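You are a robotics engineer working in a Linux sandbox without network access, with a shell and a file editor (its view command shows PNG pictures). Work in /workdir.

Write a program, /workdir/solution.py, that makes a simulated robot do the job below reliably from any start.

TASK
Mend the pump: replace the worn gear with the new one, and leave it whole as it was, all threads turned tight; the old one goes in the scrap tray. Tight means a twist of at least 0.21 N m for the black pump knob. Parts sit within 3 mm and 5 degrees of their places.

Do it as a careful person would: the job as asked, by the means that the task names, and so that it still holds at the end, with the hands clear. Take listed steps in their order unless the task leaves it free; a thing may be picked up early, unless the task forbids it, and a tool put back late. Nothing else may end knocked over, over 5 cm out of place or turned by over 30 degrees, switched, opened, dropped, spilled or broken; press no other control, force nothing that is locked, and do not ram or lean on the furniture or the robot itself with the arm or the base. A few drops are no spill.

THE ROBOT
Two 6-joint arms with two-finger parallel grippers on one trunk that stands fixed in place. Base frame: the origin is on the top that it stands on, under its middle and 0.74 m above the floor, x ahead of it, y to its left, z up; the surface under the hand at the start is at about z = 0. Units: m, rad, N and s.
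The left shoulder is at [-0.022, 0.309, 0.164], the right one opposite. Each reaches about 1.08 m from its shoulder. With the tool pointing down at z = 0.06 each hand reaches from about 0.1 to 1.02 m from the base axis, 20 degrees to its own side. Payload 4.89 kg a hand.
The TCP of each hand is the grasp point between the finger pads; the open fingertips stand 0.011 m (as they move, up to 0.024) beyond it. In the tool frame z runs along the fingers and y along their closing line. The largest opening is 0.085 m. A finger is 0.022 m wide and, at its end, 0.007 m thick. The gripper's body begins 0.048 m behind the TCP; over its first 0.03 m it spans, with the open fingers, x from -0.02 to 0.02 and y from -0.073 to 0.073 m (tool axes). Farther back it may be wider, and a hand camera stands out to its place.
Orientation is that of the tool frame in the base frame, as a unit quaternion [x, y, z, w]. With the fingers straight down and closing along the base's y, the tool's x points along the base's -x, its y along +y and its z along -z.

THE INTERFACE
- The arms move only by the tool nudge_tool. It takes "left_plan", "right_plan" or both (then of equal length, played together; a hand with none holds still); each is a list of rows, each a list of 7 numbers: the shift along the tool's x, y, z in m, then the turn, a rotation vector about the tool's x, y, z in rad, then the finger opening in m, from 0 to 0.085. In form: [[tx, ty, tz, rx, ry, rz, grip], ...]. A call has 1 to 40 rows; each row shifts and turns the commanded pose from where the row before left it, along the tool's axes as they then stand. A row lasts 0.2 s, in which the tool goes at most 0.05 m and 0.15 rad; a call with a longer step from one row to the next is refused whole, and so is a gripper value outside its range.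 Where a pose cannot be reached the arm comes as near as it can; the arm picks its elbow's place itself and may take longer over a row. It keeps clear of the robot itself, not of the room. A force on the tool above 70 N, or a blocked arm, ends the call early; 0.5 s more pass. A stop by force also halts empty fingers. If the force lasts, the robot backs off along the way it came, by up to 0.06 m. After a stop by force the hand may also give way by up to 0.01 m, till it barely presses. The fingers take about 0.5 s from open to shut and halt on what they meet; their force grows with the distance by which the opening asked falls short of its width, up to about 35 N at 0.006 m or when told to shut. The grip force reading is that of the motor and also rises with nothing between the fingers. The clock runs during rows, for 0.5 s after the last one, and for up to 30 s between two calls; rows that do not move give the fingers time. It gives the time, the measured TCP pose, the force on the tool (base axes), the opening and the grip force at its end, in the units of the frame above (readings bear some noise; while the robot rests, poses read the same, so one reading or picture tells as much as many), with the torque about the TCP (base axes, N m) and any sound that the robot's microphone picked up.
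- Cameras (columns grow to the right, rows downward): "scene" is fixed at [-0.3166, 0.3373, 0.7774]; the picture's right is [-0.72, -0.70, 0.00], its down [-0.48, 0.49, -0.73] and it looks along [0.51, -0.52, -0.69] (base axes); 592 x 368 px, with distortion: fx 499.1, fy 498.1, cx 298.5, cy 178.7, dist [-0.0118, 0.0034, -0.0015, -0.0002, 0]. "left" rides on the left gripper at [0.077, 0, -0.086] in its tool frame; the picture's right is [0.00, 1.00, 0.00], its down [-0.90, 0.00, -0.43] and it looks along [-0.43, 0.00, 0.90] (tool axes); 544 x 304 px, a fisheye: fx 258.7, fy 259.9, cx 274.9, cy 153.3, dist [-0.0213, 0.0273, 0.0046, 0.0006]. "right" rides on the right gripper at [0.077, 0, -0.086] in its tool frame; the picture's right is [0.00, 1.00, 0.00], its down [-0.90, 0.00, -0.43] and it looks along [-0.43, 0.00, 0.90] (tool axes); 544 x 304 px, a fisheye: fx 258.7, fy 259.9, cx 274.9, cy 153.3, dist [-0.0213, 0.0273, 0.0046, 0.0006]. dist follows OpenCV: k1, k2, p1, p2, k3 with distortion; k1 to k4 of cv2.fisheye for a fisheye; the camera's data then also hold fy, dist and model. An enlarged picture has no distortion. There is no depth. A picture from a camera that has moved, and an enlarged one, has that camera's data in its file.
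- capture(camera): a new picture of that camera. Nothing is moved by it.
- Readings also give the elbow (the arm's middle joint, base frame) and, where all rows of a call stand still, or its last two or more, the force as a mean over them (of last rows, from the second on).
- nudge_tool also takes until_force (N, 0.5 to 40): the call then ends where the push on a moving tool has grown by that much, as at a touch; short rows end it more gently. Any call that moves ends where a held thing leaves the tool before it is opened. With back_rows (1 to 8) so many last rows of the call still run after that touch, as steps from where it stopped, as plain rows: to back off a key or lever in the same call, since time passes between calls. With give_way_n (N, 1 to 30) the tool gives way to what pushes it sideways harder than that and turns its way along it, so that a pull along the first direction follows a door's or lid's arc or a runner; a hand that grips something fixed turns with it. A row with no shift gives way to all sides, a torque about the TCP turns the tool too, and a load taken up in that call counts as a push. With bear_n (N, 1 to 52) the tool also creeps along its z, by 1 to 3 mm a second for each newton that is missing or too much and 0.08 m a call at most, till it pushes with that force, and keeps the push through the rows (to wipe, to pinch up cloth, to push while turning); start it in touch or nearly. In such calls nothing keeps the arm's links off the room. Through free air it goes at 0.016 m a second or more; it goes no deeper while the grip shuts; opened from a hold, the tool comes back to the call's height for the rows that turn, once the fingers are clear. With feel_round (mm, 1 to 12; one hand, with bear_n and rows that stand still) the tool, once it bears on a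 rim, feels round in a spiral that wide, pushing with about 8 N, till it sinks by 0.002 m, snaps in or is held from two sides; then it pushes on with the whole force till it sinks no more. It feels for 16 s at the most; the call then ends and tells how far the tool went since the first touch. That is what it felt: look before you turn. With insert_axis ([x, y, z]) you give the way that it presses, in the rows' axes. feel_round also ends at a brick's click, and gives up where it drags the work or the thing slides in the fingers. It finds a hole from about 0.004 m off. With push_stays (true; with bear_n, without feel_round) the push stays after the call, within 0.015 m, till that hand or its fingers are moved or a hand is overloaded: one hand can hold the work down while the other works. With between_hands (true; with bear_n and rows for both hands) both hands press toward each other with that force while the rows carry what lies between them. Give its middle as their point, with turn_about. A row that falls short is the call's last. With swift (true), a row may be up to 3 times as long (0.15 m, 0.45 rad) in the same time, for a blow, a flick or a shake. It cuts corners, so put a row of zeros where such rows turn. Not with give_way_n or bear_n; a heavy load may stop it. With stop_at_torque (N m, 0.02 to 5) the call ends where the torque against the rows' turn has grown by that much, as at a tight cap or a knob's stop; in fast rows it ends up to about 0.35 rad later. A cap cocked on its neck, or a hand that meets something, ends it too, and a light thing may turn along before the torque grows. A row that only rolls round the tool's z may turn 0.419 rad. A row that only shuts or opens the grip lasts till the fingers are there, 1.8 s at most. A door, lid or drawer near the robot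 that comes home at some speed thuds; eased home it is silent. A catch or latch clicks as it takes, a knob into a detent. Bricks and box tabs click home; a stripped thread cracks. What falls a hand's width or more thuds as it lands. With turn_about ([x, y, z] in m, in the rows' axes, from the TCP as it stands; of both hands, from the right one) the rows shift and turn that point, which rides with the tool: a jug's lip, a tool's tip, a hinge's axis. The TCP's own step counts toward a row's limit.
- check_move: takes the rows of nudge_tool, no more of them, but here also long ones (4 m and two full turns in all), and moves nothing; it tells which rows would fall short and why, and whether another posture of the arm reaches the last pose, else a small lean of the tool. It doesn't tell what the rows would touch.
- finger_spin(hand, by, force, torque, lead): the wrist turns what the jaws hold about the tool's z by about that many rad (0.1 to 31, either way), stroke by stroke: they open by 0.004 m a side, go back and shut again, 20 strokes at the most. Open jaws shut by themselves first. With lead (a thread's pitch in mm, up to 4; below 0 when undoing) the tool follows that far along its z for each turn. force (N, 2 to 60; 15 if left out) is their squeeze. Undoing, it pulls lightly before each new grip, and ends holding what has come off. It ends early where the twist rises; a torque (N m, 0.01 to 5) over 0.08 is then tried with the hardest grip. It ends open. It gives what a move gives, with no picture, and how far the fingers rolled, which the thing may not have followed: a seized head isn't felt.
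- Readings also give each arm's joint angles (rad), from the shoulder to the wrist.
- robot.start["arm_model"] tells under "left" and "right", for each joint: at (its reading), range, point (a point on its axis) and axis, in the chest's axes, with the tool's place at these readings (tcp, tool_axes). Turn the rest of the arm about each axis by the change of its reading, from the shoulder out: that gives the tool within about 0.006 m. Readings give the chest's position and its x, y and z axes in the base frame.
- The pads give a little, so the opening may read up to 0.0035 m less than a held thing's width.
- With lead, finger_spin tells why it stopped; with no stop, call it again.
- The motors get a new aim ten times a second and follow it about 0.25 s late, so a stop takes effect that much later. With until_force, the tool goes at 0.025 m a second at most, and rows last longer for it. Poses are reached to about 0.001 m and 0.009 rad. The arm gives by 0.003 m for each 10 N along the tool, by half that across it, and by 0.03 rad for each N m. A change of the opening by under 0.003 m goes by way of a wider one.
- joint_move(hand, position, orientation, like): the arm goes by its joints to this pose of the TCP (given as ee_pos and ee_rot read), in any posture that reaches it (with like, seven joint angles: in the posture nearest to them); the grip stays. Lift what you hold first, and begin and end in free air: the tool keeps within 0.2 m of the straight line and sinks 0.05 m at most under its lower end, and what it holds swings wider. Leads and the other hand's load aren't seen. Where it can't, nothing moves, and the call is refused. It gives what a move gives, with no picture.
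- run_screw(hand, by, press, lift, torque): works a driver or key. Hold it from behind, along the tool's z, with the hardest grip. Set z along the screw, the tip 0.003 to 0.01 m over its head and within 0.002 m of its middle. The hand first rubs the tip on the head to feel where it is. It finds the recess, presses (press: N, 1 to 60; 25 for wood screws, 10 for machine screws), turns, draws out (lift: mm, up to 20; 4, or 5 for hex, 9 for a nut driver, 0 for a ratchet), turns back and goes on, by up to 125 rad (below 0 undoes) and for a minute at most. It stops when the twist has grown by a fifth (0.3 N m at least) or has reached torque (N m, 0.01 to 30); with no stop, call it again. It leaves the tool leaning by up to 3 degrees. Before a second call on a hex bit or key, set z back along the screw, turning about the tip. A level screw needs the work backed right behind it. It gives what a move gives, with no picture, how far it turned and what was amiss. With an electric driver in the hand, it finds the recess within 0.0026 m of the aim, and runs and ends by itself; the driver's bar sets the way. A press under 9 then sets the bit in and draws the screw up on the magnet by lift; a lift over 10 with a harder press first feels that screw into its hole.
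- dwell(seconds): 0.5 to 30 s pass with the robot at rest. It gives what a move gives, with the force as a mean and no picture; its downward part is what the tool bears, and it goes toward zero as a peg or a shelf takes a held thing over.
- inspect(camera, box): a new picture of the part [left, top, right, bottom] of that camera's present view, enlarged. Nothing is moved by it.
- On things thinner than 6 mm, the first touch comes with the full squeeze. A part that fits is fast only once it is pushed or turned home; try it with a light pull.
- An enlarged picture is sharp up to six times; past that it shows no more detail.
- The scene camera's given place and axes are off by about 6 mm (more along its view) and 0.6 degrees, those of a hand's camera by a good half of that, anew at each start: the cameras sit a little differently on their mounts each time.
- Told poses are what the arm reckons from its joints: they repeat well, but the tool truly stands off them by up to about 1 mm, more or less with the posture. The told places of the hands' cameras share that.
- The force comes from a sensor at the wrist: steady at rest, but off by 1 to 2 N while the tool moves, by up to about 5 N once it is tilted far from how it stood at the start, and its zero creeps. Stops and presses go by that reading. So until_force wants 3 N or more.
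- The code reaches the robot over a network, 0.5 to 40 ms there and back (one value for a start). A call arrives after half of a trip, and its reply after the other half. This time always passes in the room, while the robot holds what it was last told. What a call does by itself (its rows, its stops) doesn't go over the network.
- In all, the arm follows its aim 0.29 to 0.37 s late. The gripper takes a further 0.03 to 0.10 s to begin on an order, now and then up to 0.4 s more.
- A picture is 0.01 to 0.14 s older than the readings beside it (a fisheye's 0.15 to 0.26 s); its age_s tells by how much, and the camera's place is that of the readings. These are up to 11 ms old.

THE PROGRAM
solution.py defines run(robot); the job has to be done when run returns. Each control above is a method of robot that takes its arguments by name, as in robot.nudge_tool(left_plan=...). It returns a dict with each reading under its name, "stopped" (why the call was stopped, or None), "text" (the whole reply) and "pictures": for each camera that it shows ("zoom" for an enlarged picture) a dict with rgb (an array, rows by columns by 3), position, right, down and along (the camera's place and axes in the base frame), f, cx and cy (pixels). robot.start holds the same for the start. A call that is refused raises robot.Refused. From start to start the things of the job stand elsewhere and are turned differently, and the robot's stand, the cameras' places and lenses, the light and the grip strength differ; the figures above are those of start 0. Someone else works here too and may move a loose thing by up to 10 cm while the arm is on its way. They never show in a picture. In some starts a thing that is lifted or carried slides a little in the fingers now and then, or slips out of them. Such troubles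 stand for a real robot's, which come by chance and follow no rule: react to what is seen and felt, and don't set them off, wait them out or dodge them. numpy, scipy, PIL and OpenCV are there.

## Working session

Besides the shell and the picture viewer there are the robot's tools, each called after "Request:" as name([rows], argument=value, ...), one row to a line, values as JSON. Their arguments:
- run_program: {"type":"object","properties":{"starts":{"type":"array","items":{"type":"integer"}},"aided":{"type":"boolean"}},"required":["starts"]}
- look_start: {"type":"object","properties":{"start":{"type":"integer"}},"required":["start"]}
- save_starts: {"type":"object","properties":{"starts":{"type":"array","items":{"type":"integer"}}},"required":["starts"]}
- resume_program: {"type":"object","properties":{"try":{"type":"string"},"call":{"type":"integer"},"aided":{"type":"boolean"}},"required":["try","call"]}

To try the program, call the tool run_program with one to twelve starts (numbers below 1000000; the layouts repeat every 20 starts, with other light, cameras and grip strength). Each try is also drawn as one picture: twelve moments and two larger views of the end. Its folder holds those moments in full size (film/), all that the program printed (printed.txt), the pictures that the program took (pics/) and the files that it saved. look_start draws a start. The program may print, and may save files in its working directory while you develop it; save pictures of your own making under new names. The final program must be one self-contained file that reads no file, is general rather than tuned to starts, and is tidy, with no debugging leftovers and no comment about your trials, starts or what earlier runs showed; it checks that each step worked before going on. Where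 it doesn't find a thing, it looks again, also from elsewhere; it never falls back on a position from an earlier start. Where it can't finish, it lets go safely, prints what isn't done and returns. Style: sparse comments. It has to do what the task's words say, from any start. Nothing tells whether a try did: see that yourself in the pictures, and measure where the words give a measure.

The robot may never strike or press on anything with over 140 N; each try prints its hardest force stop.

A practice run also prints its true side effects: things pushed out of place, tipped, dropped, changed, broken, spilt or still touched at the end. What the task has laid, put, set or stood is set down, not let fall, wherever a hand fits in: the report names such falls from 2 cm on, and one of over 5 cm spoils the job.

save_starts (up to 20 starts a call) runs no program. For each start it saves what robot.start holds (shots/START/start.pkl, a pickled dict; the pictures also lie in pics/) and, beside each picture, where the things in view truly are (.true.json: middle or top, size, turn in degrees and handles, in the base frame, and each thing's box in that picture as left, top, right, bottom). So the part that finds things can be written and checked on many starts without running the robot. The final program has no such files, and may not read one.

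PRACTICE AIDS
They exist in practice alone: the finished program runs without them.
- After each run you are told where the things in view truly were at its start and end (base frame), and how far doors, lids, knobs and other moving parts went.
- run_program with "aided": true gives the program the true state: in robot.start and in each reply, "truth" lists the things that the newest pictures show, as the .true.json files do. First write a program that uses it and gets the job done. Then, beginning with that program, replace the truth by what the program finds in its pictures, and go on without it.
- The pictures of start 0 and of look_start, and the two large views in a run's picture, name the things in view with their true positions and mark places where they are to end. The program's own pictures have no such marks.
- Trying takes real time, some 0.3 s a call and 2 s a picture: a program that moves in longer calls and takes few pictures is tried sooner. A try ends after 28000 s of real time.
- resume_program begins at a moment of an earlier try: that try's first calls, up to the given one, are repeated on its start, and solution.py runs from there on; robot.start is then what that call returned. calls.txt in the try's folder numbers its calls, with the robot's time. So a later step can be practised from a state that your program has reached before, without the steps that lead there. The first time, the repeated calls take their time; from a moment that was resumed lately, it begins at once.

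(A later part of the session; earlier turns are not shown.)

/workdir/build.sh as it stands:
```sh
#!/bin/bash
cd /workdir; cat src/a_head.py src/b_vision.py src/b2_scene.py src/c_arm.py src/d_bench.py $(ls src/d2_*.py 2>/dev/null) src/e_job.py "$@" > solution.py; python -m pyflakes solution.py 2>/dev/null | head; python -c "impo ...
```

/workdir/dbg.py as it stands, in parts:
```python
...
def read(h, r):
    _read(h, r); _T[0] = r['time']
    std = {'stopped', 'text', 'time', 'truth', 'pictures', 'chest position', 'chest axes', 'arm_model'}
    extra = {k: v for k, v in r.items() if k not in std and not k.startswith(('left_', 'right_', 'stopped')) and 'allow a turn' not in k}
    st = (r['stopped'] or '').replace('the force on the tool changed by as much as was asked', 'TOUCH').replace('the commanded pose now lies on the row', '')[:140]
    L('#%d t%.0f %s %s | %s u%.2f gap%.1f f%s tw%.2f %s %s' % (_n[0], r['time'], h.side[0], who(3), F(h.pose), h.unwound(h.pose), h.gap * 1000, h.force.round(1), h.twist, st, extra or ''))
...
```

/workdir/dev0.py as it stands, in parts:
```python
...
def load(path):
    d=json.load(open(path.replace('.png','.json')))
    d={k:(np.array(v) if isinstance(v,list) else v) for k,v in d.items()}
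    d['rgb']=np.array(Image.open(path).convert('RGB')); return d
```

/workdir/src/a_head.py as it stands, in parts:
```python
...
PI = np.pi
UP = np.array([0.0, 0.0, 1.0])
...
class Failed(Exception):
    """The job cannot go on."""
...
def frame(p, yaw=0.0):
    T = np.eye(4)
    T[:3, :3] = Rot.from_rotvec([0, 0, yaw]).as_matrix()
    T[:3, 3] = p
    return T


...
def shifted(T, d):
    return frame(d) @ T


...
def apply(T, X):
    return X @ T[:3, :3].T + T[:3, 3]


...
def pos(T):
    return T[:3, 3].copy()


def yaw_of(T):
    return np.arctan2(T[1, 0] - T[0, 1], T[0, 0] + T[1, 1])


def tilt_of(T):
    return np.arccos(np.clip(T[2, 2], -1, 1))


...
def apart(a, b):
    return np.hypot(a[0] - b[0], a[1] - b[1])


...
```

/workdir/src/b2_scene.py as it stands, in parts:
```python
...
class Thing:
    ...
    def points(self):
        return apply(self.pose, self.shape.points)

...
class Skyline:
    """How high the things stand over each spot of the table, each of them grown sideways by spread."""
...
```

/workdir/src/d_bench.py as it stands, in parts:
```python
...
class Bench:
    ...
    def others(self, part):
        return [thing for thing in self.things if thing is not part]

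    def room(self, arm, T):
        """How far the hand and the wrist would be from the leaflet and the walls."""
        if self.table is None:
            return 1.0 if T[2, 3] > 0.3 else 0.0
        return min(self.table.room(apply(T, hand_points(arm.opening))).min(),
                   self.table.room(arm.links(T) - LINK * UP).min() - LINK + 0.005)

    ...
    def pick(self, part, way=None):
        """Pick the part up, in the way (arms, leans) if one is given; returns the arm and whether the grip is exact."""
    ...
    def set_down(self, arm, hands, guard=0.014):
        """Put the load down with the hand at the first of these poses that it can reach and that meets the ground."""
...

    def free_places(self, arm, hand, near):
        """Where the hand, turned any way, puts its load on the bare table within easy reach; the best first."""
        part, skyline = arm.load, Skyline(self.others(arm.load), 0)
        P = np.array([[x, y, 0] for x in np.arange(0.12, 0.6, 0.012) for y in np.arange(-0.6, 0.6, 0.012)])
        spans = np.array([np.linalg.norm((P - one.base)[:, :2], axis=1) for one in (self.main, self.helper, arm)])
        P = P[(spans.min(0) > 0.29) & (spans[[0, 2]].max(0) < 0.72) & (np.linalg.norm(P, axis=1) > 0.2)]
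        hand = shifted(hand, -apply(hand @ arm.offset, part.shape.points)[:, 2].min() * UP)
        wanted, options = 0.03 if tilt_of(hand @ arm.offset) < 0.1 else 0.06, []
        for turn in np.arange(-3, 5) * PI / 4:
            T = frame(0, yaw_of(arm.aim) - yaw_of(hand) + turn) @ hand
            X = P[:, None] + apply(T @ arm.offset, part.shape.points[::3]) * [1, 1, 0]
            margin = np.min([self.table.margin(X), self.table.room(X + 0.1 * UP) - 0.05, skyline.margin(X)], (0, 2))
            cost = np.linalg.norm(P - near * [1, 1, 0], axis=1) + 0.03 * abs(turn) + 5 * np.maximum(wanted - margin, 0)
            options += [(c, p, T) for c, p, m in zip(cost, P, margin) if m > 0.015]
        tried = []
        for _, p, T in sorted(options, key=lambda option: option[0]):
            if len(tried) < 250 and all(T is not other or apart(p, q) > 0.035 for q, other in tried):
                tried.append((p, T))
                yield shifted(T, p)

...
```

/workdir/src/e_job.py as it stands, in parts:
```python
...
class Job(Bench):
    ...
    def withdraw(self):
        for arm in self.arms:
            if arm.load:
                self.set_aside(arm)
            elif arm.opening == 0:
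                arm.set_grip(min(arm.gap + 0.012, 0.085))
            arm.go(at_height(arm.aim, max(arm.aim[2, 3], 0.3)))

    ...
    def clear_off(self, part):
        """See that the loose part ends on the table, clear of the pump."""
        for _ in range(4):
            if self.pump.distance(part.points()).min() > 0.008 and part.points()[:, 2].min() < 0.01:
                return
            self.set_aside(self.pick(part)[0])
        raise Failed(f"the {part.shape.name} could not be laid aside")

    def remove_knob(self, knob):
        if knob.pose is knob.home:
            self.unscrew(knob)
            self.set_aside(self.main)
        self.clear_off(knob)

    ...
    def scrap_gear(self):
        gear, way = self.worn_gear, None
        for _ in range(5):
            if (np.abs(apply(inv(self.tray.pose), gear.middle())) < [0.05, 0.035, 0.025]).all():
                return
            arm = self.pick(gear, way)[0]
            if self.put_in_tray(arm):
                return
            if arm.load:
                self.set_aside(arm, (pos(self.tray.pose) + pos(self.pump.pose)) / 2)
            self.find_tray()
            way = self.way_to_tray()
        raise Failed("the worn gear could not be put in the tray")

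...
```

View /tmp/a.png

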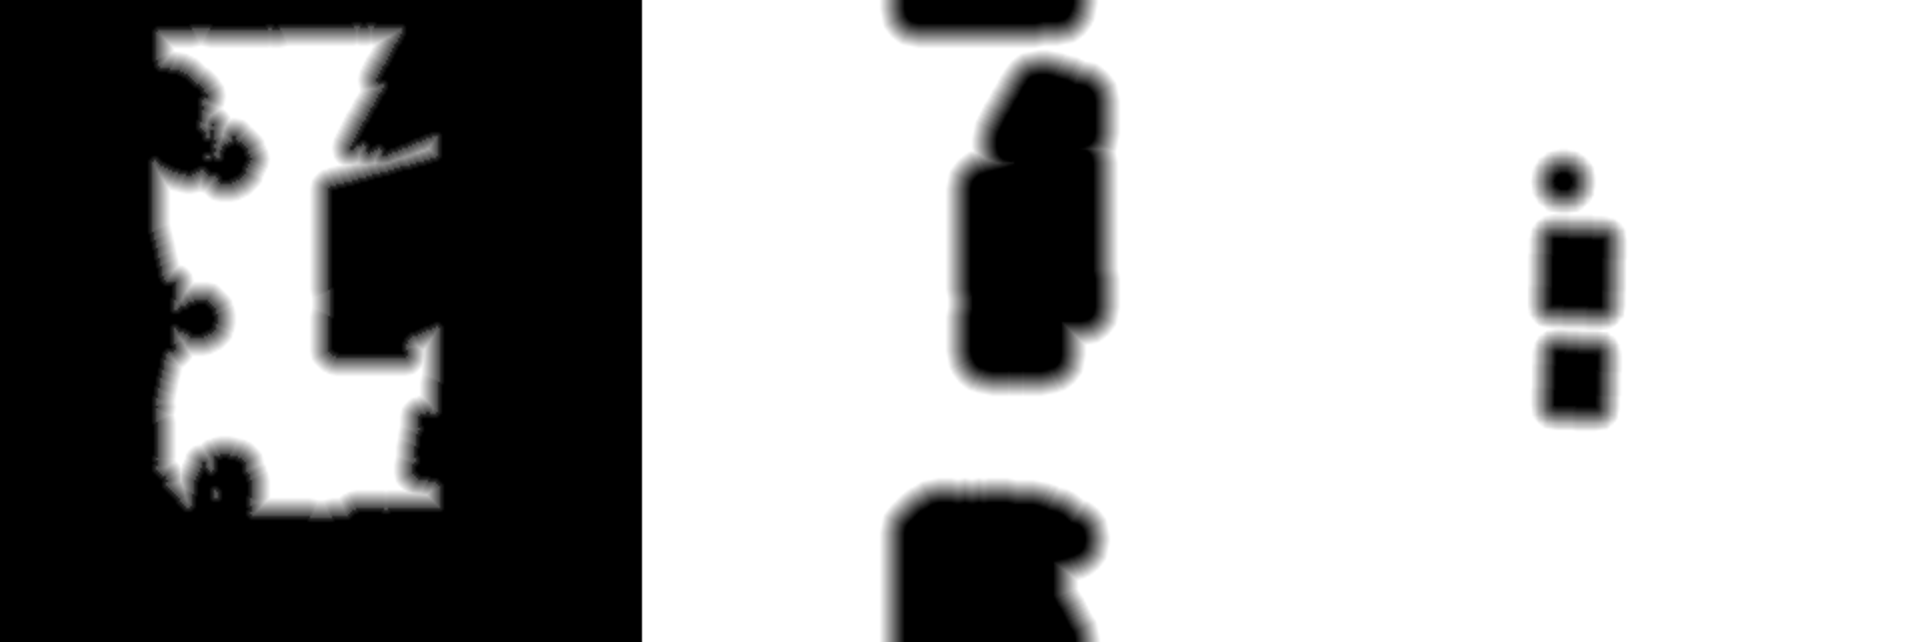

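```bash
cd /workdir && python - <<'E'
d=open('src/d_bench.py').read()
i=d.index('    def free_places(')
d=d[:i]+'''    def free_places(self, arm, hand, toward):
        """Where the hand, turned any way, puts its load on the bare table within easy reach; the best first."""
        part, skyline = arm.load, Skyline(self.others(arm.load), 0)
        P = np.array([[x, y, 0] for x in np.arange(0.08, 0.6, 0.01) for y in np.arange(-0.6, 0.6, 0.01)])
        spans = np.array([apart(P.T, one.base) for one in (self.main, self.helper, arm)])
        P = P[(spans.min(0) > 0.26) & (spans[[0, 2]].max(0) < 0.72) & (apart(P.T, (0, 0)) > 0.125)]
        hand = shifted(hand, -apply(hand @ arm.offset, part.shape.points)[:, 2].min() * UP)
        wanted, options = 0.025 if tilt_of(hand @ arm.offset) < 0.1 else 0.06, []
        way = apart(P.T, pos(arm.pose)) + 0.7 * apart(P.T, toward)
        for turn in np.arange(-3, 5) * PI / 4:
            T = frame(0, yaw_of(arm.aim) - yaw_of(hand) + turn) @ hand
            X = P[:, None] + apply(T @ arm.offset, part.shape.points[::3]) * [1, 1, 0]
            margin = np.min([self.table.margin(X), self.table.room(X + 0.1 * UP) - 0.03, skyline.margin(X)], (0, 2))
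            cost = way + 0.04 * abs(turn) + 8 * np.maximum(wanted - margin, 0)
            options += [(c, p, T) for c, p, m in zip(cost, P, margin) if m > 0.012]
        tried = []
        for _, p, T in sorted(options, key=lambda option: option[0]):
            if len(tried) < 400 and all(T is not other or apart(p, q) > 0.025 for q, other in tried):
                tried.append((p, T))
                if any(self.room(self.main, frame(p + 0.03 * UP, yaw_of(T) + a)) > 0.015 for a in (0, PI)):
                    yield shifted(T, p)

    def set_aside(self, arm, toward):
        """Put the load on the table, not far from a thing that it has to go to, as upright as the grip allows."""
        if not any(self.set_down(arm, self.free_places(arm, hand, pos(toward.pose))) for _, hand in arm.grip.rests):
            raise Failed(f"there is no free place for the {arm.load.shape.name}")
'''
open('src/d_bench.py','w').write(d)
e=open('src/e_job.py').read()
e=e.replace("self.set_aside(arm)","self.set_aside(arm, self.pump)").replace("self.set_aside(self.main)","self.set_aside(self.main, self.pump)").replace("self.set_aside(self.pick(part)[0])","self.set_aside(self.pick(part)[0], self.pump)")
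e=e.replace("self.set_aside(arm, (pos(self.tray.pose) + pos(self.pump.pose)) / 2)","self.set_aside(arm, self.tray)")
open('src/e_job.py','w').write(e)
E
./build.sh dbg.py; for s in 0 1 3 5 7 12 13 14 15 16; do echo == $s; python mock.py $s | cut -c1-170; done
```

```text
1634 solution.py
== 0
   right knob True w32 [ 130. -150.    0.] y152.2 t0.0 pick [ 0.  0. 29.] y0.0 t0.0 place 152 0 t100 n60 cpu3
   right knob True w32 [130. -90.   0.] y-147.8 t0.0 pick [ 0.  0. 29.] y0.0 t0.0 place -148 0 t171 n95 cpu4
   right cover True w56 [230.  20.   0.] y1.2 t0.0 pick [ 231. -121.   71.] y91.2 t0.0 place 1 0 t192 n107 cpu4
   right worn gear True w12 [227.9 147.9   4. ] y108.0 t0.0 pick [ 231.3 -137.4   72. ] y91.2 t0.0 place 91 0 t214 n122 cpu5
   right new gear True w12 [ 260. -250.    0.] y162.0 t0.0 pick [ 200.7 -341.1   43.8] y61.2 t28.6 place 151 29 t232 n135 cpu6
The pump is mended.
calls 268 robot s 461 real s 7
== 1
   right knob True w32 [130. -50.   0.] y-147.9 t0.0 pick [ 0.  0. 29.] y0.0 t0.0 place -148 0 t99 n60 cpu4
   right knob True w32 [260. 100.   0.] y-138.5 t0.0 pick [ 0.  0. 29.] y0.0 t0.0 place -139 0 t172 n95 cpu4
   right cover True w56 [110.  60.   0.] y90.0 t0.0 pick [230. -20.  71.] y90.0 t0.0 place 90 0 t192 n107 cpu5
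   right worn gear True w12 [230.  247.9   4. ] y72.0 t0.0 pick [230.  -36.4  72. ] y90.0 t0.0 place 90 0 t213 n122 cpu5
The pump is mended.
calls 255 robot s 446 real s 6
== 3
   right knob True w32 [ 130. -100.    0.] y-154.5 t0.0 pick [ 0.  0. 29.] y0.0 t0.0 place -154 0 t99 n60 cpu4
   right knob True w32 [130. -40.   0.] y-142.8 t0.0 pick [ 0.  0. 29.] y0.0 t0.0 place -143 0 t172 n95 cpu4
   right cover True w56 [ 350. -180.    0.] y90.0 t0.0 pick [232. -70.  71.] y90.0 t0.0 place 90 0 t193 n107 cpu5
   right worn gear True w12 [232.7 201.8   4. ] y72.0 t0.0 pick [232.  -86.4  72. ] y90.0 t0.0 place 90 0 t213 n122 cpu5
   right cover True w56 [ 350. -210.    0.] y90.0 t0.0 pick [ 350. -215.   25.] y90.0 t0.0 place 90 0 t247 n153 cpu6
The pump is mended.
calls 268 robot s 453 real s 6
== 5
   right knob True w32 [ 120. -140.    0.] y-141.9 t0.0 pick [ 0.  0. 29.] y0.0 t0.0 place -142 0 t99 n60 cpu4
   right knob True w32 [180. 110.   0.] y-88.0 t0.0 pick [ 0.  0. 29.] y0.0 t0.0 place -88 0 t179 n96 cpu4
   right cover True w56 [ 260. -160.    0.] y46.2 t0.0 pick [179. -19.  71.] y91.2 t0.0 place 46 0 t201 n108 cpu6
   right worn gear False w12 [179.3 -35.4  30. ] y108.0 t0.0 pick [179.3 -35.4  72. ] y91.2 t0.0 place 91 0 t212 n140 cpu7
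   right worn gear True w12 [120. 110.   0.] y108.0 t0.0 pick [179.3 -35.4  72. ] y91.2 t0.0 place 91 0 t220 n145 cpu7
   left worn gear True w12 [179.3 250.1   4. ] y108.0 t0.0 pick [119.4 110.   42.9] y-0.0 t17.2 place -0 17 t249 n191 cpu10
   right new gear True w12 [ 270. -260.    0.] y144.0 t0.0 pick [ 215.9 -270.8   42.9] y-0.0 t17.2 place -0 17 t269 n249 cpu13
The pump is mended.
calls 382 robot s 498 real s 13
== 7
   right knob True w32 [180.   0.   0.] y-148.2 t0.0 pick [ 0.  0. 29.] y0.0 t0.0 place -148 0 t100 n60 cpu3
   right knob True w32 [180.  60.   0.] y-140.1 t0.0 pick [ 0.  0. 29.] y0.0 t0.0 place -140 0 t172 n95 cpu4
   right cover True w56 [ 280. -110.    0.] y0.0 t0.0 pick [284.  29.  71.] y90.0 t0.0 place -0 0 t193 n107 cpu5
   right worn gear True w12 [284.5 164.6   4. ] y72.0 t0.0 pick [284.   12.6  72. ] y90.0 t0.0 place 90 0 t214 n122 cpu5
The pump is mended.
calls 255 robot s 441 real s 5
== 12
   right knob True w32 [ 170. -150.    0.] y-166.8 t0.0 pick [ 0.  0. 29.] y0.0 t0.0 place -167 0 t101 n60 cpu4
   right knob True w32 [170. -90.   0.] y-152.4 t0.0 pick [ 0.  0. 29.] y0.0 t0.0 place -152 0 t173 n95 cpu5
   right cover True w56 [ 100. -120.    0.] y90.0 t0.0 pick [ 276. -121.   71.] y90.0 t0.0 place 90 0 t194 n107 cpu6
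   right worn gear True w12 [275.8 150.8   4. ] y72.0 t0.0 pick [ 276.  -137.4   72. ] y90.0 t0.0 place 90 0 t214 n122 cpu6
   right new gear True w12 [ 260. -250.    0.] y108.0 t0.0 pick [ 163.4 -281.4   42.9] y60.0 t17.2 place 60 17 t230 n135 cpu8
The pump is mended.
calls 268 robot s 453 real s 9
== 13
   right knob True w32 [180.  50.   0.] y-143.8 t0.0 pick [ 0.  0. 29.] y0.0 t0.0 place -144 0 t101 n60 cpu4
   right knob True w32 [310. 200.   0.] y-137.0 t0.0 pick [ 0.  0. 29.] y0.0 t0.0 place -137 0 t174 n95 cpu4
   right cover True w56 [400. 150.   0.] y90.0 t0.0 pick [284.  79.  71.] y90.0 t0.0 place 90 0 t194 n107 cpu5
   right worn gear True w12 [288. 349.   4.] y72.0 t0.0 pick [284.   62.6  72. ] y90.0 t0.0 place 90 0 t215 n122 cpu5
The pump is mended.
calls 255 robot s 443 real s 6
== 14
   right knob True w32 [120. -40.   0.] y-133.0 t0.0 pick [ 0.  0. 29.] y0.0 t0.0 place -133 0 t99 n60 cpu4
   right knob True w32 [200. 200.   0.] y-127.4 t0.0 pick [ 0.  0. 29.] y0.0 t0.0 place -127 0 t173 n95 cpu4
   right cover True w56 [ 230. -110.    0.] y45.0 t0.0 pick [176.  81.  71.] y90.0 t0.0 place 45 0 t195 n107 cpu5
   right worn gear False w12 [176.   64.6  30. ] y72.0 t0.0 pick [176.   64.6  72. ] y90.0 t0.0 place 90 0 t206 n117 cpu5
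   right worn gear True w12 [ 80. 140.   0.] y72.0 t0.0 pick [176.   64.6  72. ] y90.0 t0.0 place 90 0 t213 n122 cpu5
   left worn gear True w12 [171.7 351.1   4. ] y42.0 t0.0 pick [ 88.6 140.   43.8] y-0.0 t28.6 place -30 29 t243 n158 cpu8
The pump is mended.
calls 292 robot s 478 real s 9
== 15
   right knob True w32 [120. -90.   0.] y-137.2 t0.0 pick [ 0.  0. 29.] y0.0 t0.0 place -137 0 t99 n60 cpu4
   right knob True w32 [180. 160.   0.] y-85.3 t0.0 pick [ 0.  0. 29.] y0.0 t0.0 place -85 0 t181 n96 cpu4
   right cover True w56 [ 80. 150.   0.] y45.0 t0.0 pick [180.  30.  71.] y90.0 t0.0 place 45 0 t203 n108 cpu5
   right worn gear False w12 [180.   13.6  30. ] y72.0 t0.0 pick [180.   13.6  72. ] y90.0 t0.0 place 90 0 t214 n118 cpu5
   right worn gear True w12 [230. 190.   0.] y-18.0 t0.0 pick [180.   13.6  72. ] y90.0 t0.0 place -0 0 t223 n123 cpu5
   left worn gear True w12 [178.8 301.6   4. ] y120.0 t0.0 pick [230.6 190.   42.9] y180.0 t17.2 place -60 17 t256 n147 cpu7
The pump is mended.
calls 281 robot s 493 real s 8
== 16
   right knob True w32 [ 220. -190.    0.] y-140.6 t0.0 pick [ 0.  0. 29.] y0.0 t0.0 place -141 0 t108 n61 cpu3
   right knob True w32 [160.  50.   0.] y-130.8 t0.0 pick [ 0.  0. 29.] y0.0 t0.0 place -131 0 t173 n95 cpu3
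   right cover True w56 [240.  90.   0.] y90.0 t0.0 pick [130. -69.  71.] y90.0 t0.0 place 90 0 t194 n107 cpu4
   right worn gear False w12 [130.  -85.4  30. ] y72.0 t0.0 pick [130.  -85.4  72. ] y90.0 t0.0 place 90 0 t205 n141 cpu5
   right worn gear True w12 [100.  80.   0.] y72.0 t0.0 pick [130.  -85.4  72. ] y90.0 t0.0 place 90 0 t213 n146 cpu5
   left worn gear True w12 [127.6 203.    4. ] y72.0 t0.0 pick [99.4 80.  42.9] y-0.0 t17.2 place -0 17 t242 n192 cpu7
   right new gear True w12 [ 240. -130.    0.] y72.0 t0.0 pick [  99.2 -258.9   44.2] y-60.0 t25.8 place -60 26 t267 n209 cpu7
The pump is mended.
calls 342 robot s 499 real s 8
```

```bash
cd /workdir && ls && wc -l src/*.py && cat build.sh && cat src/a_head.py src/b_vision.py
```

```text
build.sh
dbg.py
dev0.py
dev1.py
e1.py
e2.py
e3.py
e4.py
e5.py
e6.py
lib0.py
mock.py
mont.py
old
pics
runs
shots
solution.py
src
start0
t1.py
t2.py
t3.py
t4.py
t5.py
t6.py
t_list.py
  104 src/a_head.py
  238 src/b2_scene.py
  343 src/b_vision.py
  170 src/c_arm.py
  350 src/d_bench.py
  370 src/e_job.py
 1575 total
#!/bin/bash
cd /workdir; cat src/a_head.py src/b_vision.py src/b2_scene.py src/c_arm.py src/d_bench.py $(ls src/d2_*.py 2>/dev/null) src/e_job.py "$@" > solution.py; python -m pyflakes solution.py 2>/dev/null | head; python -c "import ast;ast.parse(open('solution.py').read())"; wc -l solution.py
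"""Mend the gear pump: open it, scrap the worn gear, fit the new one, close and tighten it."""
from functools import lru_cache

import cv2
import numpy as np
from scipy.ndimage import gaussian_filter1d, map_coordinates, maximum_filter1d
from scipy.optimize import least_squares
from scipy.spatial.transform import Rotation as Rot

PI = np.pi
UP = np.array([0.0, 0.0, 1.0])

# The pump: distances from its middle and heights over the table.
STUD_OUT, GEAR_OUT = 0.051, 0.0164
CHAMBER_Z, HOUSING_Z, COVER_Z, STUD_Z = 0.030, 0.046, 0.070, 0.085
PITCH, THREAD_LENGTH = 0.001, 0.0065
TRAY_FLOOR = 0.004


class Failed(Exception):
    """The job cannot go on."""


class Slipped(Exception):
    """The part has left the fingers."""


def frame(p, yaw=0.0):
    T = np.eye(4)
    T[:3, :3] = Rot.from_rotvec([0, 0, yaw]).as_matrix()
    T[:3, 3] = p
    return T


def moved(T, step):
    """T shifted and turned along its own axes."""
    D = np.eye(4)
    D[:3, :3] = Rot.from_rotvec(step[3:6]).as_matrix()
    D[:3, 3] = step[:3]
    return T @ D


def shifted(T, d):
    return frame(d) @ T


def pitched(T, angle):
    return moved(T, [0, 0, 0, 0, angle, 0])


def apply(T, X):
    return X @ T[:3, :3].T + T[:3, 3]


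inv = np.linalg.inv


def pos(T):
    return T[:3, 3].copy()


def yaw_of(T):
    return np.arctan2(T[1, 0] - T[0, 1], T[0, 0] + T[1, 1])


def tilt_of(T):
    return np.arccos(np.clip(T[2, 2], -1, 1))


def wrap(a, period=2 * PI):
    return (a + period / 2) % period - period / 2


def unit(v):
    return v / (np.linalg.norm(v) + 1e-12)


def heading(a):
    return np.array([np.cos(a), np.sin(a), 0.0])


def apart(a, b):
    return np.hypot(a[0] - b[0], a[1] - b[1])


def step_between(A, B):
    D = inv(A) @ B
    return np.r_[pos(D), Rot.from_matrix(D[:3, :3]).as_rotvec()]


def backed(T, d):
    """The hand drawn back along its fingers."""
    return moved(T, [0, 0, d, 0, 0, 0])


def at_height(T, z):
    return shifted(T, (z - T[2, 3]) * UP)


def turned_near(T, yaw, period):
    """The level pose that looks like T and is nearest to this yaw."""
    return frame(pos(T), yaw + wrap(yaw_of(T) - yaw, period))


class View:
    """A picture from a hand's camera; mount corrects the told camera pose, tint is the table's colour."""

    def __init__(self, pic, mount, hand, gap, tint):
        self.rgb, self.hand, self.gap = np.asarray(pic["rgb"])[..., :3], hand, gap
        self.tint = tint
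        self.told = frame(pic["position"])
        self.told[:3, :3] = Rot.from_matrix(np.c_[pic["right"], pic["down"], pic["along"]]).as_matrix()
        self.f = np.array([pic["f"], pic.get("fy", pic["f"])])
        self.c = np.array([pic["cx"], pic["cy"]])
        self.dist = pic["dist"] if pic.get("model") == "fisheye" else None
        self.mount(mount)

    def mount(self, mount):
        self.pose = moved(self.told, mount)
        self.eye = pos(self.pose)

    def project(self, X):
        v = (X - self.eye) @ self.pose[:3, :3]
        if self.dist is None:
            return v[..., :2] / np.maximum(v[..., 2:], 1e-3) * self.f + self.c
        r = np.hypot(v[..., 0], v[..., 1]) + 1e-9
        a = np.minimum(np.arctan2(r, v[..., 2]), 1.4)
        a = a * (1 + sum(k * a ** (2 * i + 2) for i, k in enumerate(self.dist)))
        return v[..., :2] * (a / r)[..., None] * self.f + self.c

    def sees(self, X, margin=2):
        """Whether the points are in the picture and their lines of sight pass the fingers."""
        uv = self.project(X)
        ok = (uv > margin).all(-1) & (uv < np.array(self.rgb.shape[1::-1]) - 1 - margin).all(-1)
        if self.dist is not None:
            ok &= np.linalg.norm((uv - self.c) / self.f, axis=-1) < 1.02
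        eye = apply(inv(self.hand), self.eye)
        d = apply(inv(self.hand), X) - eye
        for x in (-0.012, 0.0, 0.012):
            t = (x - eye[0]) / np.maximum(d[..., 0], 1e-6)
            out, z = np.abs(eye[1] + t * d[..., 1]) - self.gap / 2, eye[2] + t * d[..., 2]
            finger = (z > 1.8 * self.gap ** 2 - 0.026) & (out > -0.002) & (out < 0.012 + 0.6 * np.maximum(z + 0.01, 0))
            ok &= ~finger & (z < 0.04)
        return ok

    def plan(self, image, centre, half, res):
        """The image laid onto the level plane through centre: columns along x, rows along y."""
        g = np.arange(-round(half / res), round(half / res) + 1) * res
        X = np.stack(np.broadcast_arrays(centre[0] + g[None, :], centre[1] + g[:, None], centre[2]), -1)
        uv = self.project(X).astype(np.float32)
        flat = cv2.remap(image, uv[..., 0], uv[..., 1], cv2.INTER_LINEAR, borderMode=cv2.BORDER_REPLICATE)
        return flat, self.sees(X)


def blackness(rgb):
    """High where dark and not green, since a highlight can make black as light as the table."""
    c = np.log(rgb.astype(np.float32) + 15)
    return 0.3 * c[..., 0] - 0.9 * c[..., 1] + 0.3 * c[..., 2]


def blueness(rgb):
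    c = rgb.astype(np.float32)
    return (c[..., 2] - 0.5 * c[..., 0] - 0.5 * c[..., 1]) / (c.sum(-1) + 30)


def brownness(rgb):
    c = rgb.astype(np.float32)
    return (c[..., 0] - c[..., 2]) / (c.sum(-1) + 30)


def whiteness(rgb):
    c = np.log(rgb.astype(np.float32) + 8)
    return 0.7 * c[..., 0] - 0.75 * c[..., 1] + 0.3 * c[..., 2]


class Prism:
    RES, HALF = 0.0001, 700

    def __init__(self, corners, low, high, spacing=0.0008):
        self.corners, self.low, self.high = corners, low, high
        ring = np.vstack([corners, corners[:1]])
        run = np.r_[0, np.cumsum(np.linalg.norm(np.diff(ring, axis=0), axis=1))]
        s = np.arange(0, run[-1], spacing)

        def at(t):
            return np.stack([np.interp(t % run[-1], run, ring[:, i]) for i in (0, 1)], -1)

        t = at(s + 0.0003) - at(s - 0.0003)
        self.points = at(s)
        self.normals = np.c_[t[:, 1], -t[:, 0], 0 * s] / np.linalg.norm(t, axis=1)[:, None]
        self.mask = np.zeros((2 * self.HALF + 1,) * 2, np.uint8)
        cv2.fillPoly(self.mask, [np.round((corners / self.RES + self.HALF) * 16).astype(np.int32)], 1, shift=4)

    def hides(self, eye, X):
        """Whether the lines of sight through X meet the prism, all in the part's frame."""
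        d = X - eye
        z = np.linspace(self.low, self.high, 24)[:, None]
        xy = eye[:2] + d[:, :2] * ((z - eye[2]) / d[:, 2])[..., None]
        i = np.clip(np.round(xy / self.RES).astype(int) + self.HALF, 0, 2 * self.HALF)
        return self.mask[i[..., 1], i[..., 0]].any(0)


def star(count, profile):
    """Outline with count lobes, from (along, across) points of half a lobe in mm."""
    half = np.array([complex(*p) for p in profile]) / 1000
    lobe = np.r_[half[:0:-1].conj(), half]
    z = np.concatenate([lobe * np.exp(2j * PI * k / count) for k in range(count)])
    return np.c_[z.real, z.imag]


def disc(r):
    return r * np.array([heading(a)[:2] for a in np.arange(48) * PI / 24])


def oblong(a, b, r):
    return np.array([[sx * (a - r), sy * (b - r)] + r * heading((k + t) * PI / 2)[:2]
                     for k, (sx, sy) in enumerate([(1, 1), (-1, 1), (-1, -1), (1, -1)])
                     for t in np.linspace(0, 1, 6)])


class Block:
    """An upright box with rounded corners, half a long and half b wide."""

    def __init__(self, a, b, r, low, high, x=0.0, y=0.0):
        size = np.array([a, b, (high - low) / 2])
        self.middle, self.core, self.r = np.array([x, y, (low + high) / 2]), size - [r, r, 0], r
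        ring = oblong(a, b, r)
        self.hull = self.middle + np.vstack([np.c_[ring, np.full(len(ring), z)] for z in (-size[2], size[2])])
        grid = np.stack(np.meshgrid(*(np.linspace(-s, s, int(s / 0.005) + 2) for s in size)), -1).reshape(-1, 3)
        self.points = np.vstack([self.hull[::2], (self.middle + grid)[self.distance(self.middle + grid) < 1e-6]])

    def distance(self, X):
        d = np.maximum(np.abs(X - self.middle) - self.core, 0)
        return np.hypot(np.maximum(np.hypot(d[..., 0], d[..., 1]) - self.r, 0), d[..., 2])


def rod(r, low, high, x=0.0):
    return Block(r, r, r, low, high, x)


class Shape:
    """The bulk of a thing as blocks; its frame lies in the middle of its foot, x along a lobe or its length."""

    def __init__(self, name, colour, blocks):
        self.name, self.colour, self.blocks = name, colour, blocks
        self.points = np.vstack([block.points for block in blocks])
        self.middle, self.top = blocks[0].middle, self.points[:, 2].max()
        self.radius = np.linalg.norm(blocks[0].hull[:, :2], axis=1).max()
        self.area = cv2.contourArea(cv2.convexHull(blocks[0].hull[:, :2].astype(np.float32)))

    def distance(self, X):
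        return np.min([block.distance(X) for block in self.blocks], 0)


class Part(Shape):
    """A shape that is handled: its exact outline, the handles where it is pinched, the tilts that it rests at."""

    def __init__(self, name, colour, look, blocks, prisms, fold, handles, tilts):
        super().__init__(name, colour, blocks)
        self.look, self.prisms, self.handles, self.tilts = look, prisms, handles, tilts
        self.period, self.round = 2 * PI / fold, fold > 2
        self.top, self.width = prisms[0].high, handles[0][1]

    def on_ground(self, T):
        """T moved so that the part's middle is over the origin and its lowest point at zero."""
        return shifted(T, -np.r_[apply(T, self.middle)[:2], apply(T, self.points)[:, 2].min()])

    def levelled(self, T):
        """T made level if it is nearly upright or upside down."""
        for tilt in (0, PI):
            if tilt_of(pitched(T, tilt)) < 0.004 / self.radius:
                level = pitched(frame(0, yaw_of(pitched(T, tilt))), tilt)
                return shifted(level, apply(T, self.middle) - apply(level, self.middle))
        return T

    def disorder(self, T):
        """How far from upright; the cover's long side counts as the farthest."""
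        return round(tilt_of(T) + (0 if self.round else 3 * abs(T[2, 1])), 3)

    def rests(self, handle):
        """The poses on the ground that turning it about the handle's closing line leads to, the best first."""
        turns = [pitched(np.eye(4), way * tilt) @ inv(handle) for tilt in self.tilts for way in (1, -1)]
        return sorted(map(self.on_ground, turns[1:]), key=self.disorder)

    def shadow(self, eye, yaw, res, half):
        """What it covers of the plane of its top face, seen from eye (counted from its foot)."""
        n, turn = 2 * half + 1, frame(0, yaw)[:2, :2]
        image = np.zeros((3 * n, 3 * n), np.uint8)
        for prism in self.prisms:
            for z in np.linspace(prism.low, prism.high, 10):
                xy = eye[:2] + (prism.corners @ turn.T - eye[:2]) * (eye[2] - self.top) / (eye[2] - z)
                cv2.fillPoly(image, [np.round(((xy / res + half) * 3 + 1) * 16).astype(np.int32)], 255, shift=4)
        return cv2.resize(image, (n, n), interpolation=cv2.INTER_AREA).astype(np.float32) / 255

    def silhouette(self, eye):
        """Points and normals of the outline that stands against the background."""
        body = self.prisms[0]
        points, normals = [], []
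        for z in (body.high, body.low):
            X = np.c_[body.points, np.full(len(body.points), z)]
            d = X - eye
            side = (d * body.normals).sum(1) / d[:, 2] * (body.high - body.low)
            keep = side < 0.0003 if z == body.high else side > 0.0025
            for prism in self.prisms:
                for out in (0.0005, 0.001):
                    keep &= ~prism.hides(eye, X + out * body.normals)
            points.append(X[keep])
            normals.append(body.normals[keep])
        return np.vstack(points), np.vstack(normals)


GEAR = ([rod(0.0195, 0, 0.015), rod(0.00625, 0.015, 0.036)],
        [Prism(star(10, [(19.45, 0), (19.35, 0.8), (16.1, 2.25), (11.7, 2.15), (11.4, 3.6)]), 0.0003, 0.0147),
         Prism(disc(0.0063), 0.015, 0.036)],
        10, [(frame(0.028 * UP), 0.0125), (frame(0.0075 * UP), 0.039)], (0, 0.3, 0.55, PI / 2, 2.13))
NEW_GEAR = Part("new gear", "blue", blueness, *GEAR)
WORN_GEAR = Part("worn gear", "brown", brownness, *GEAR)
KNOB = Part("knob", "black", blackness, [rod(0.016, 0.0075, 0.023), rod(0.009, 0, 0.0075)],
            [Prism(star(6, [(16.0, 0), (15.4, 2.5), (13.0, 4.4), (11.4, 6.5)]), 0.0075, 0.0225),
             Prism(disc(0.009), 0.0, 0.0075)],
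            6, [(frame(0.015 * UP), 0.032)], (0, 0.15, 0.82, PI / 2, PI))
COVER = Part("cover", "white", whiteness, [Block(0.066, 0.028, 0.005, 0, 0.024)],
             [Prism(oblong(0.066, 0.028, 0.005), 0.0, 0.024, 0.0015)],
             2, [(moved(frame([x, 0, 0.011]), [0, 0, 0, roll, 0, 0]), width) for x in (0, -0.035, 0.035)
                 for roll, width in ((0, 0.056), (PI / 2, 0.024))], (0, 0.15, PI / 2, PI))
TRAY = Shape("scrap tray", "red", [Block(0.065, 0.05, 0.008, 0, TRAY_FLOOR)]
             + [Block(0.065, 0.002, 0.001, 0, 0.028, y=y) for y in (-0.048, 0.048)]
             + [Block(0.002, 0.05, 0.001, 0, 0.028, x=x) for x in (-0.063, 0.063)])
PUMP = Shape("pump", "white", [Block(0.081, 0.061, 0.002, 0, 0.008), Block(0.067, 0.029, 0.002, 0, HOUSING_Z),
                               Block(0.01, 0.048, 0.002, 0, 0.04)]
             + [rod(0.003, 0, STUD_Z, x) for x in (-STUD_OUT, STUD_OUT)])
CLOSED_PUMP = Shape("closed pump", "white", [Block(0.067, 0.029, 0.002, 0, 0.093)])
DRIVE_GEAR = Shape("drive gear", "grey", GEAR[0])


def match(view, shape, near, reach):
    """Best (score, pose) of the upright part within reach of near."""
    res, half = shape.radius / 36, 64
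    image = cv2.GaussianBlur(shape.look(view.rgb), (0, 0), 1.0)
    flat, seen = view.plan(image, near + shape.top * UP, reach + half * res, res)
    flat[~seen] = np.median(flat)
    best = (-1.0, frame(near))
    count = 12 if shape.round else 60
    for yaw in np.arange(count) * shape.period / count:
        body = shape.shadow(view.eye - near, yaw, res, half)
        band = cv2.dilate(body, cv2.getStructuringElement(cv2.MORPH_ELLIPSE, (13, 13)))
        scores = cv2.matchTemplate(flat, body, cv2.TM_CCOEFF_NORMED, mask=(band > 0).astype(np.float32))
        _, score, _, at = cv2.minMaxLoc(np.where(np.abs(scores) <= 1, scores, 0))
        if score > best[0]:
            offset = (np.array(at) - (scores.shape[0] - 1) / 2) * res
            best = (score, frame(near + [*offset, 0], yaw))
    return best


class Edges:
    """The picture's edges within reach of the part's expected silhouette."""

    def __init__(self, view, image, shape, pose, reach):
        X, N = shape.silhouette(apply(inv(pose), view.eye))
        keep = view.sees(apply(pose, X), 6)
        self.view, self.X, N = view, X[keep], N[keep]
        uv = view.project(apply(pose, self.X))
        t = view.project(apply(pose, self.X + 1e-4 * np.cross(UP, N))) - uv
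        n = np.c_[t[:, 1], -t[:, 0]] / np.linalg.norm(t, axis=1)[:, None]
        self.n = n * np.sign((n * (view.project(apply(pose, self.X + 1e-4 * N)) - uv)).sum(1))[:, None]
        self.metre = np.linalg.norm(pos(pose) - view.eye) / view.f[0]
        span = max(3.0, reach / self.metre)
        s = np.arange(-span - 3, span + 3.01, 0.5)
        line = uv[:, None] + self.n[:, None] * s[:, None]
        profile = map_coordinates(image, [line[..., 1], line[..., 0]], order=1, mode="nearest")
        drop = -gaussian_filter1d(profile, 2.4, axis=1, order=1, mode="nearest") * 7
        i = 1 + np.argmax((drop * np.exp(-0.7 * (s / span) ** 2))[:, 1:-1], 1)
        rows = np.arange(len(i))
        for _ in range(2):
            i = np.clip(i + np.sign(drop[rows, i + 1] - drop[rows, i - 1]).astype(int)
                        * (np.maximum(drop[rows, i + 1], drop[rows, i - 1]) > drop[rows, i]), 1, len(s) - 2)
        a, b, c = (drop[rows, i + k] for k in (-1, 0, 1))
        found = s[i] + 0.25 * np.clip((c - a) / np.maximum(2 * b - a - c, 1e-9), -2, 2)
        self.uv = uv + self.n * found[:, None]
        self.weight = np.clip((b - 0.015) / 0.06, 0, 1)

    def misses(self, pose):
        return ((self.view.project(apply(pose, self.X)) - self.uv) * self.n).sum(1) * self.metre

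    def cost(self, pose):
        e = self.misses(pose) / 0.00015
        return 0.5 * self.weight * np.sign(e) * np.sqrt(np.log1p(e * e))

    def support(self, pose):
        good = (np.abs(self.misses(pose)) < max(0.0003, self.metre)) & (self.weight > 0.25)
        return good.sum() / max(len(good), 20)


FLAT = np.array([0.01, 0.01, 1e-6, 1e-6, 1e-6, 0.3])


def refine(view, shape, pose, freedom=FLAT, reaches=(0.0015, 0.0007, 0.0004), axes=None):
    """Fit the silhouette; freedom is the expected error along and about the axes."""
    image = shape.look(view.rgb)
    axes = pose if axes is None else axes
    local = inv(axes) @ pose
    x = np.zeros(6)
    for reach in reaches:
        edges = Edges(view, image, shape, moved(axes, x * freedom) @ local, reach)
        x = least_squares(lambda x: np.r_[edges.cost(moved(axes, x * freedom) @ local), x], x, max_nfev=25).x
    pose = moved(axes, x * freedom) @ local
    return edges.support(pose), pose


def calibrate(views, shape, poses):
    """Camera mount and level poses of like parts, from views that were taken round them."""
    scale = np.r_[[0.004] * 3, [0.007] * 3, np.tile([0.01, 0.01, 0.3], len(poses))]

    def unpack(x):
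        x = x * scale
        for view in views:
            view.mount(x[:6])
        return x[:6], [moved(T, [a, b, 0, 0, 0, c]) for T, (a, b, c) in zip(poses, x[6:].reshape(-1, 3))]

    def cost(x):
        now = unpack(x)[1]
        return np.concatenate([x] + [edges.cost(now[k]) for k, edges in sights])

    def plain_cost(x):
        now = unpack(x)[1]
        return np.concatenate([x] + [0.3 * edges.weight * edges.misses(now[k]) / 0.0005 for k, edges in sights])

    images = [shape.look(view.rgb) for view in views]
    x = np.zeros(len(scale))
    for reach in (0.009, 0.003):
        now, sights = unpack(x)[1], []
        for view, image in zip(views, images):
            for k, pose in enumerate(now):
                found = turned_near(match(view, shape, pos(pose), reach)[1], yaw_of(pose), shape.period)
                support, found = refine(view, shape, found, FLAT + [0, 0, 0.004, 0, 0, 0])
                if support > 0.5:
                    sights.append((k, Edges(view, image, shape, found, 0.0004)))
        x = least_squares(plain_cost, x, loss="soft_l1").x
    for reach in (0.0008, 0.0004):
        now = unpack(x)[1]
        sights = [(k, Edges(view, image, shape, pose, reach))
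                  for view, image in zip(views, images) for k, pose in enumerate(now)]
        x = least_squares(cost, x, max_nfev=30).x
    mount, now = unpack(x)
    return mount, now, [edges.support(now[k]) for k, edges in sights]
```

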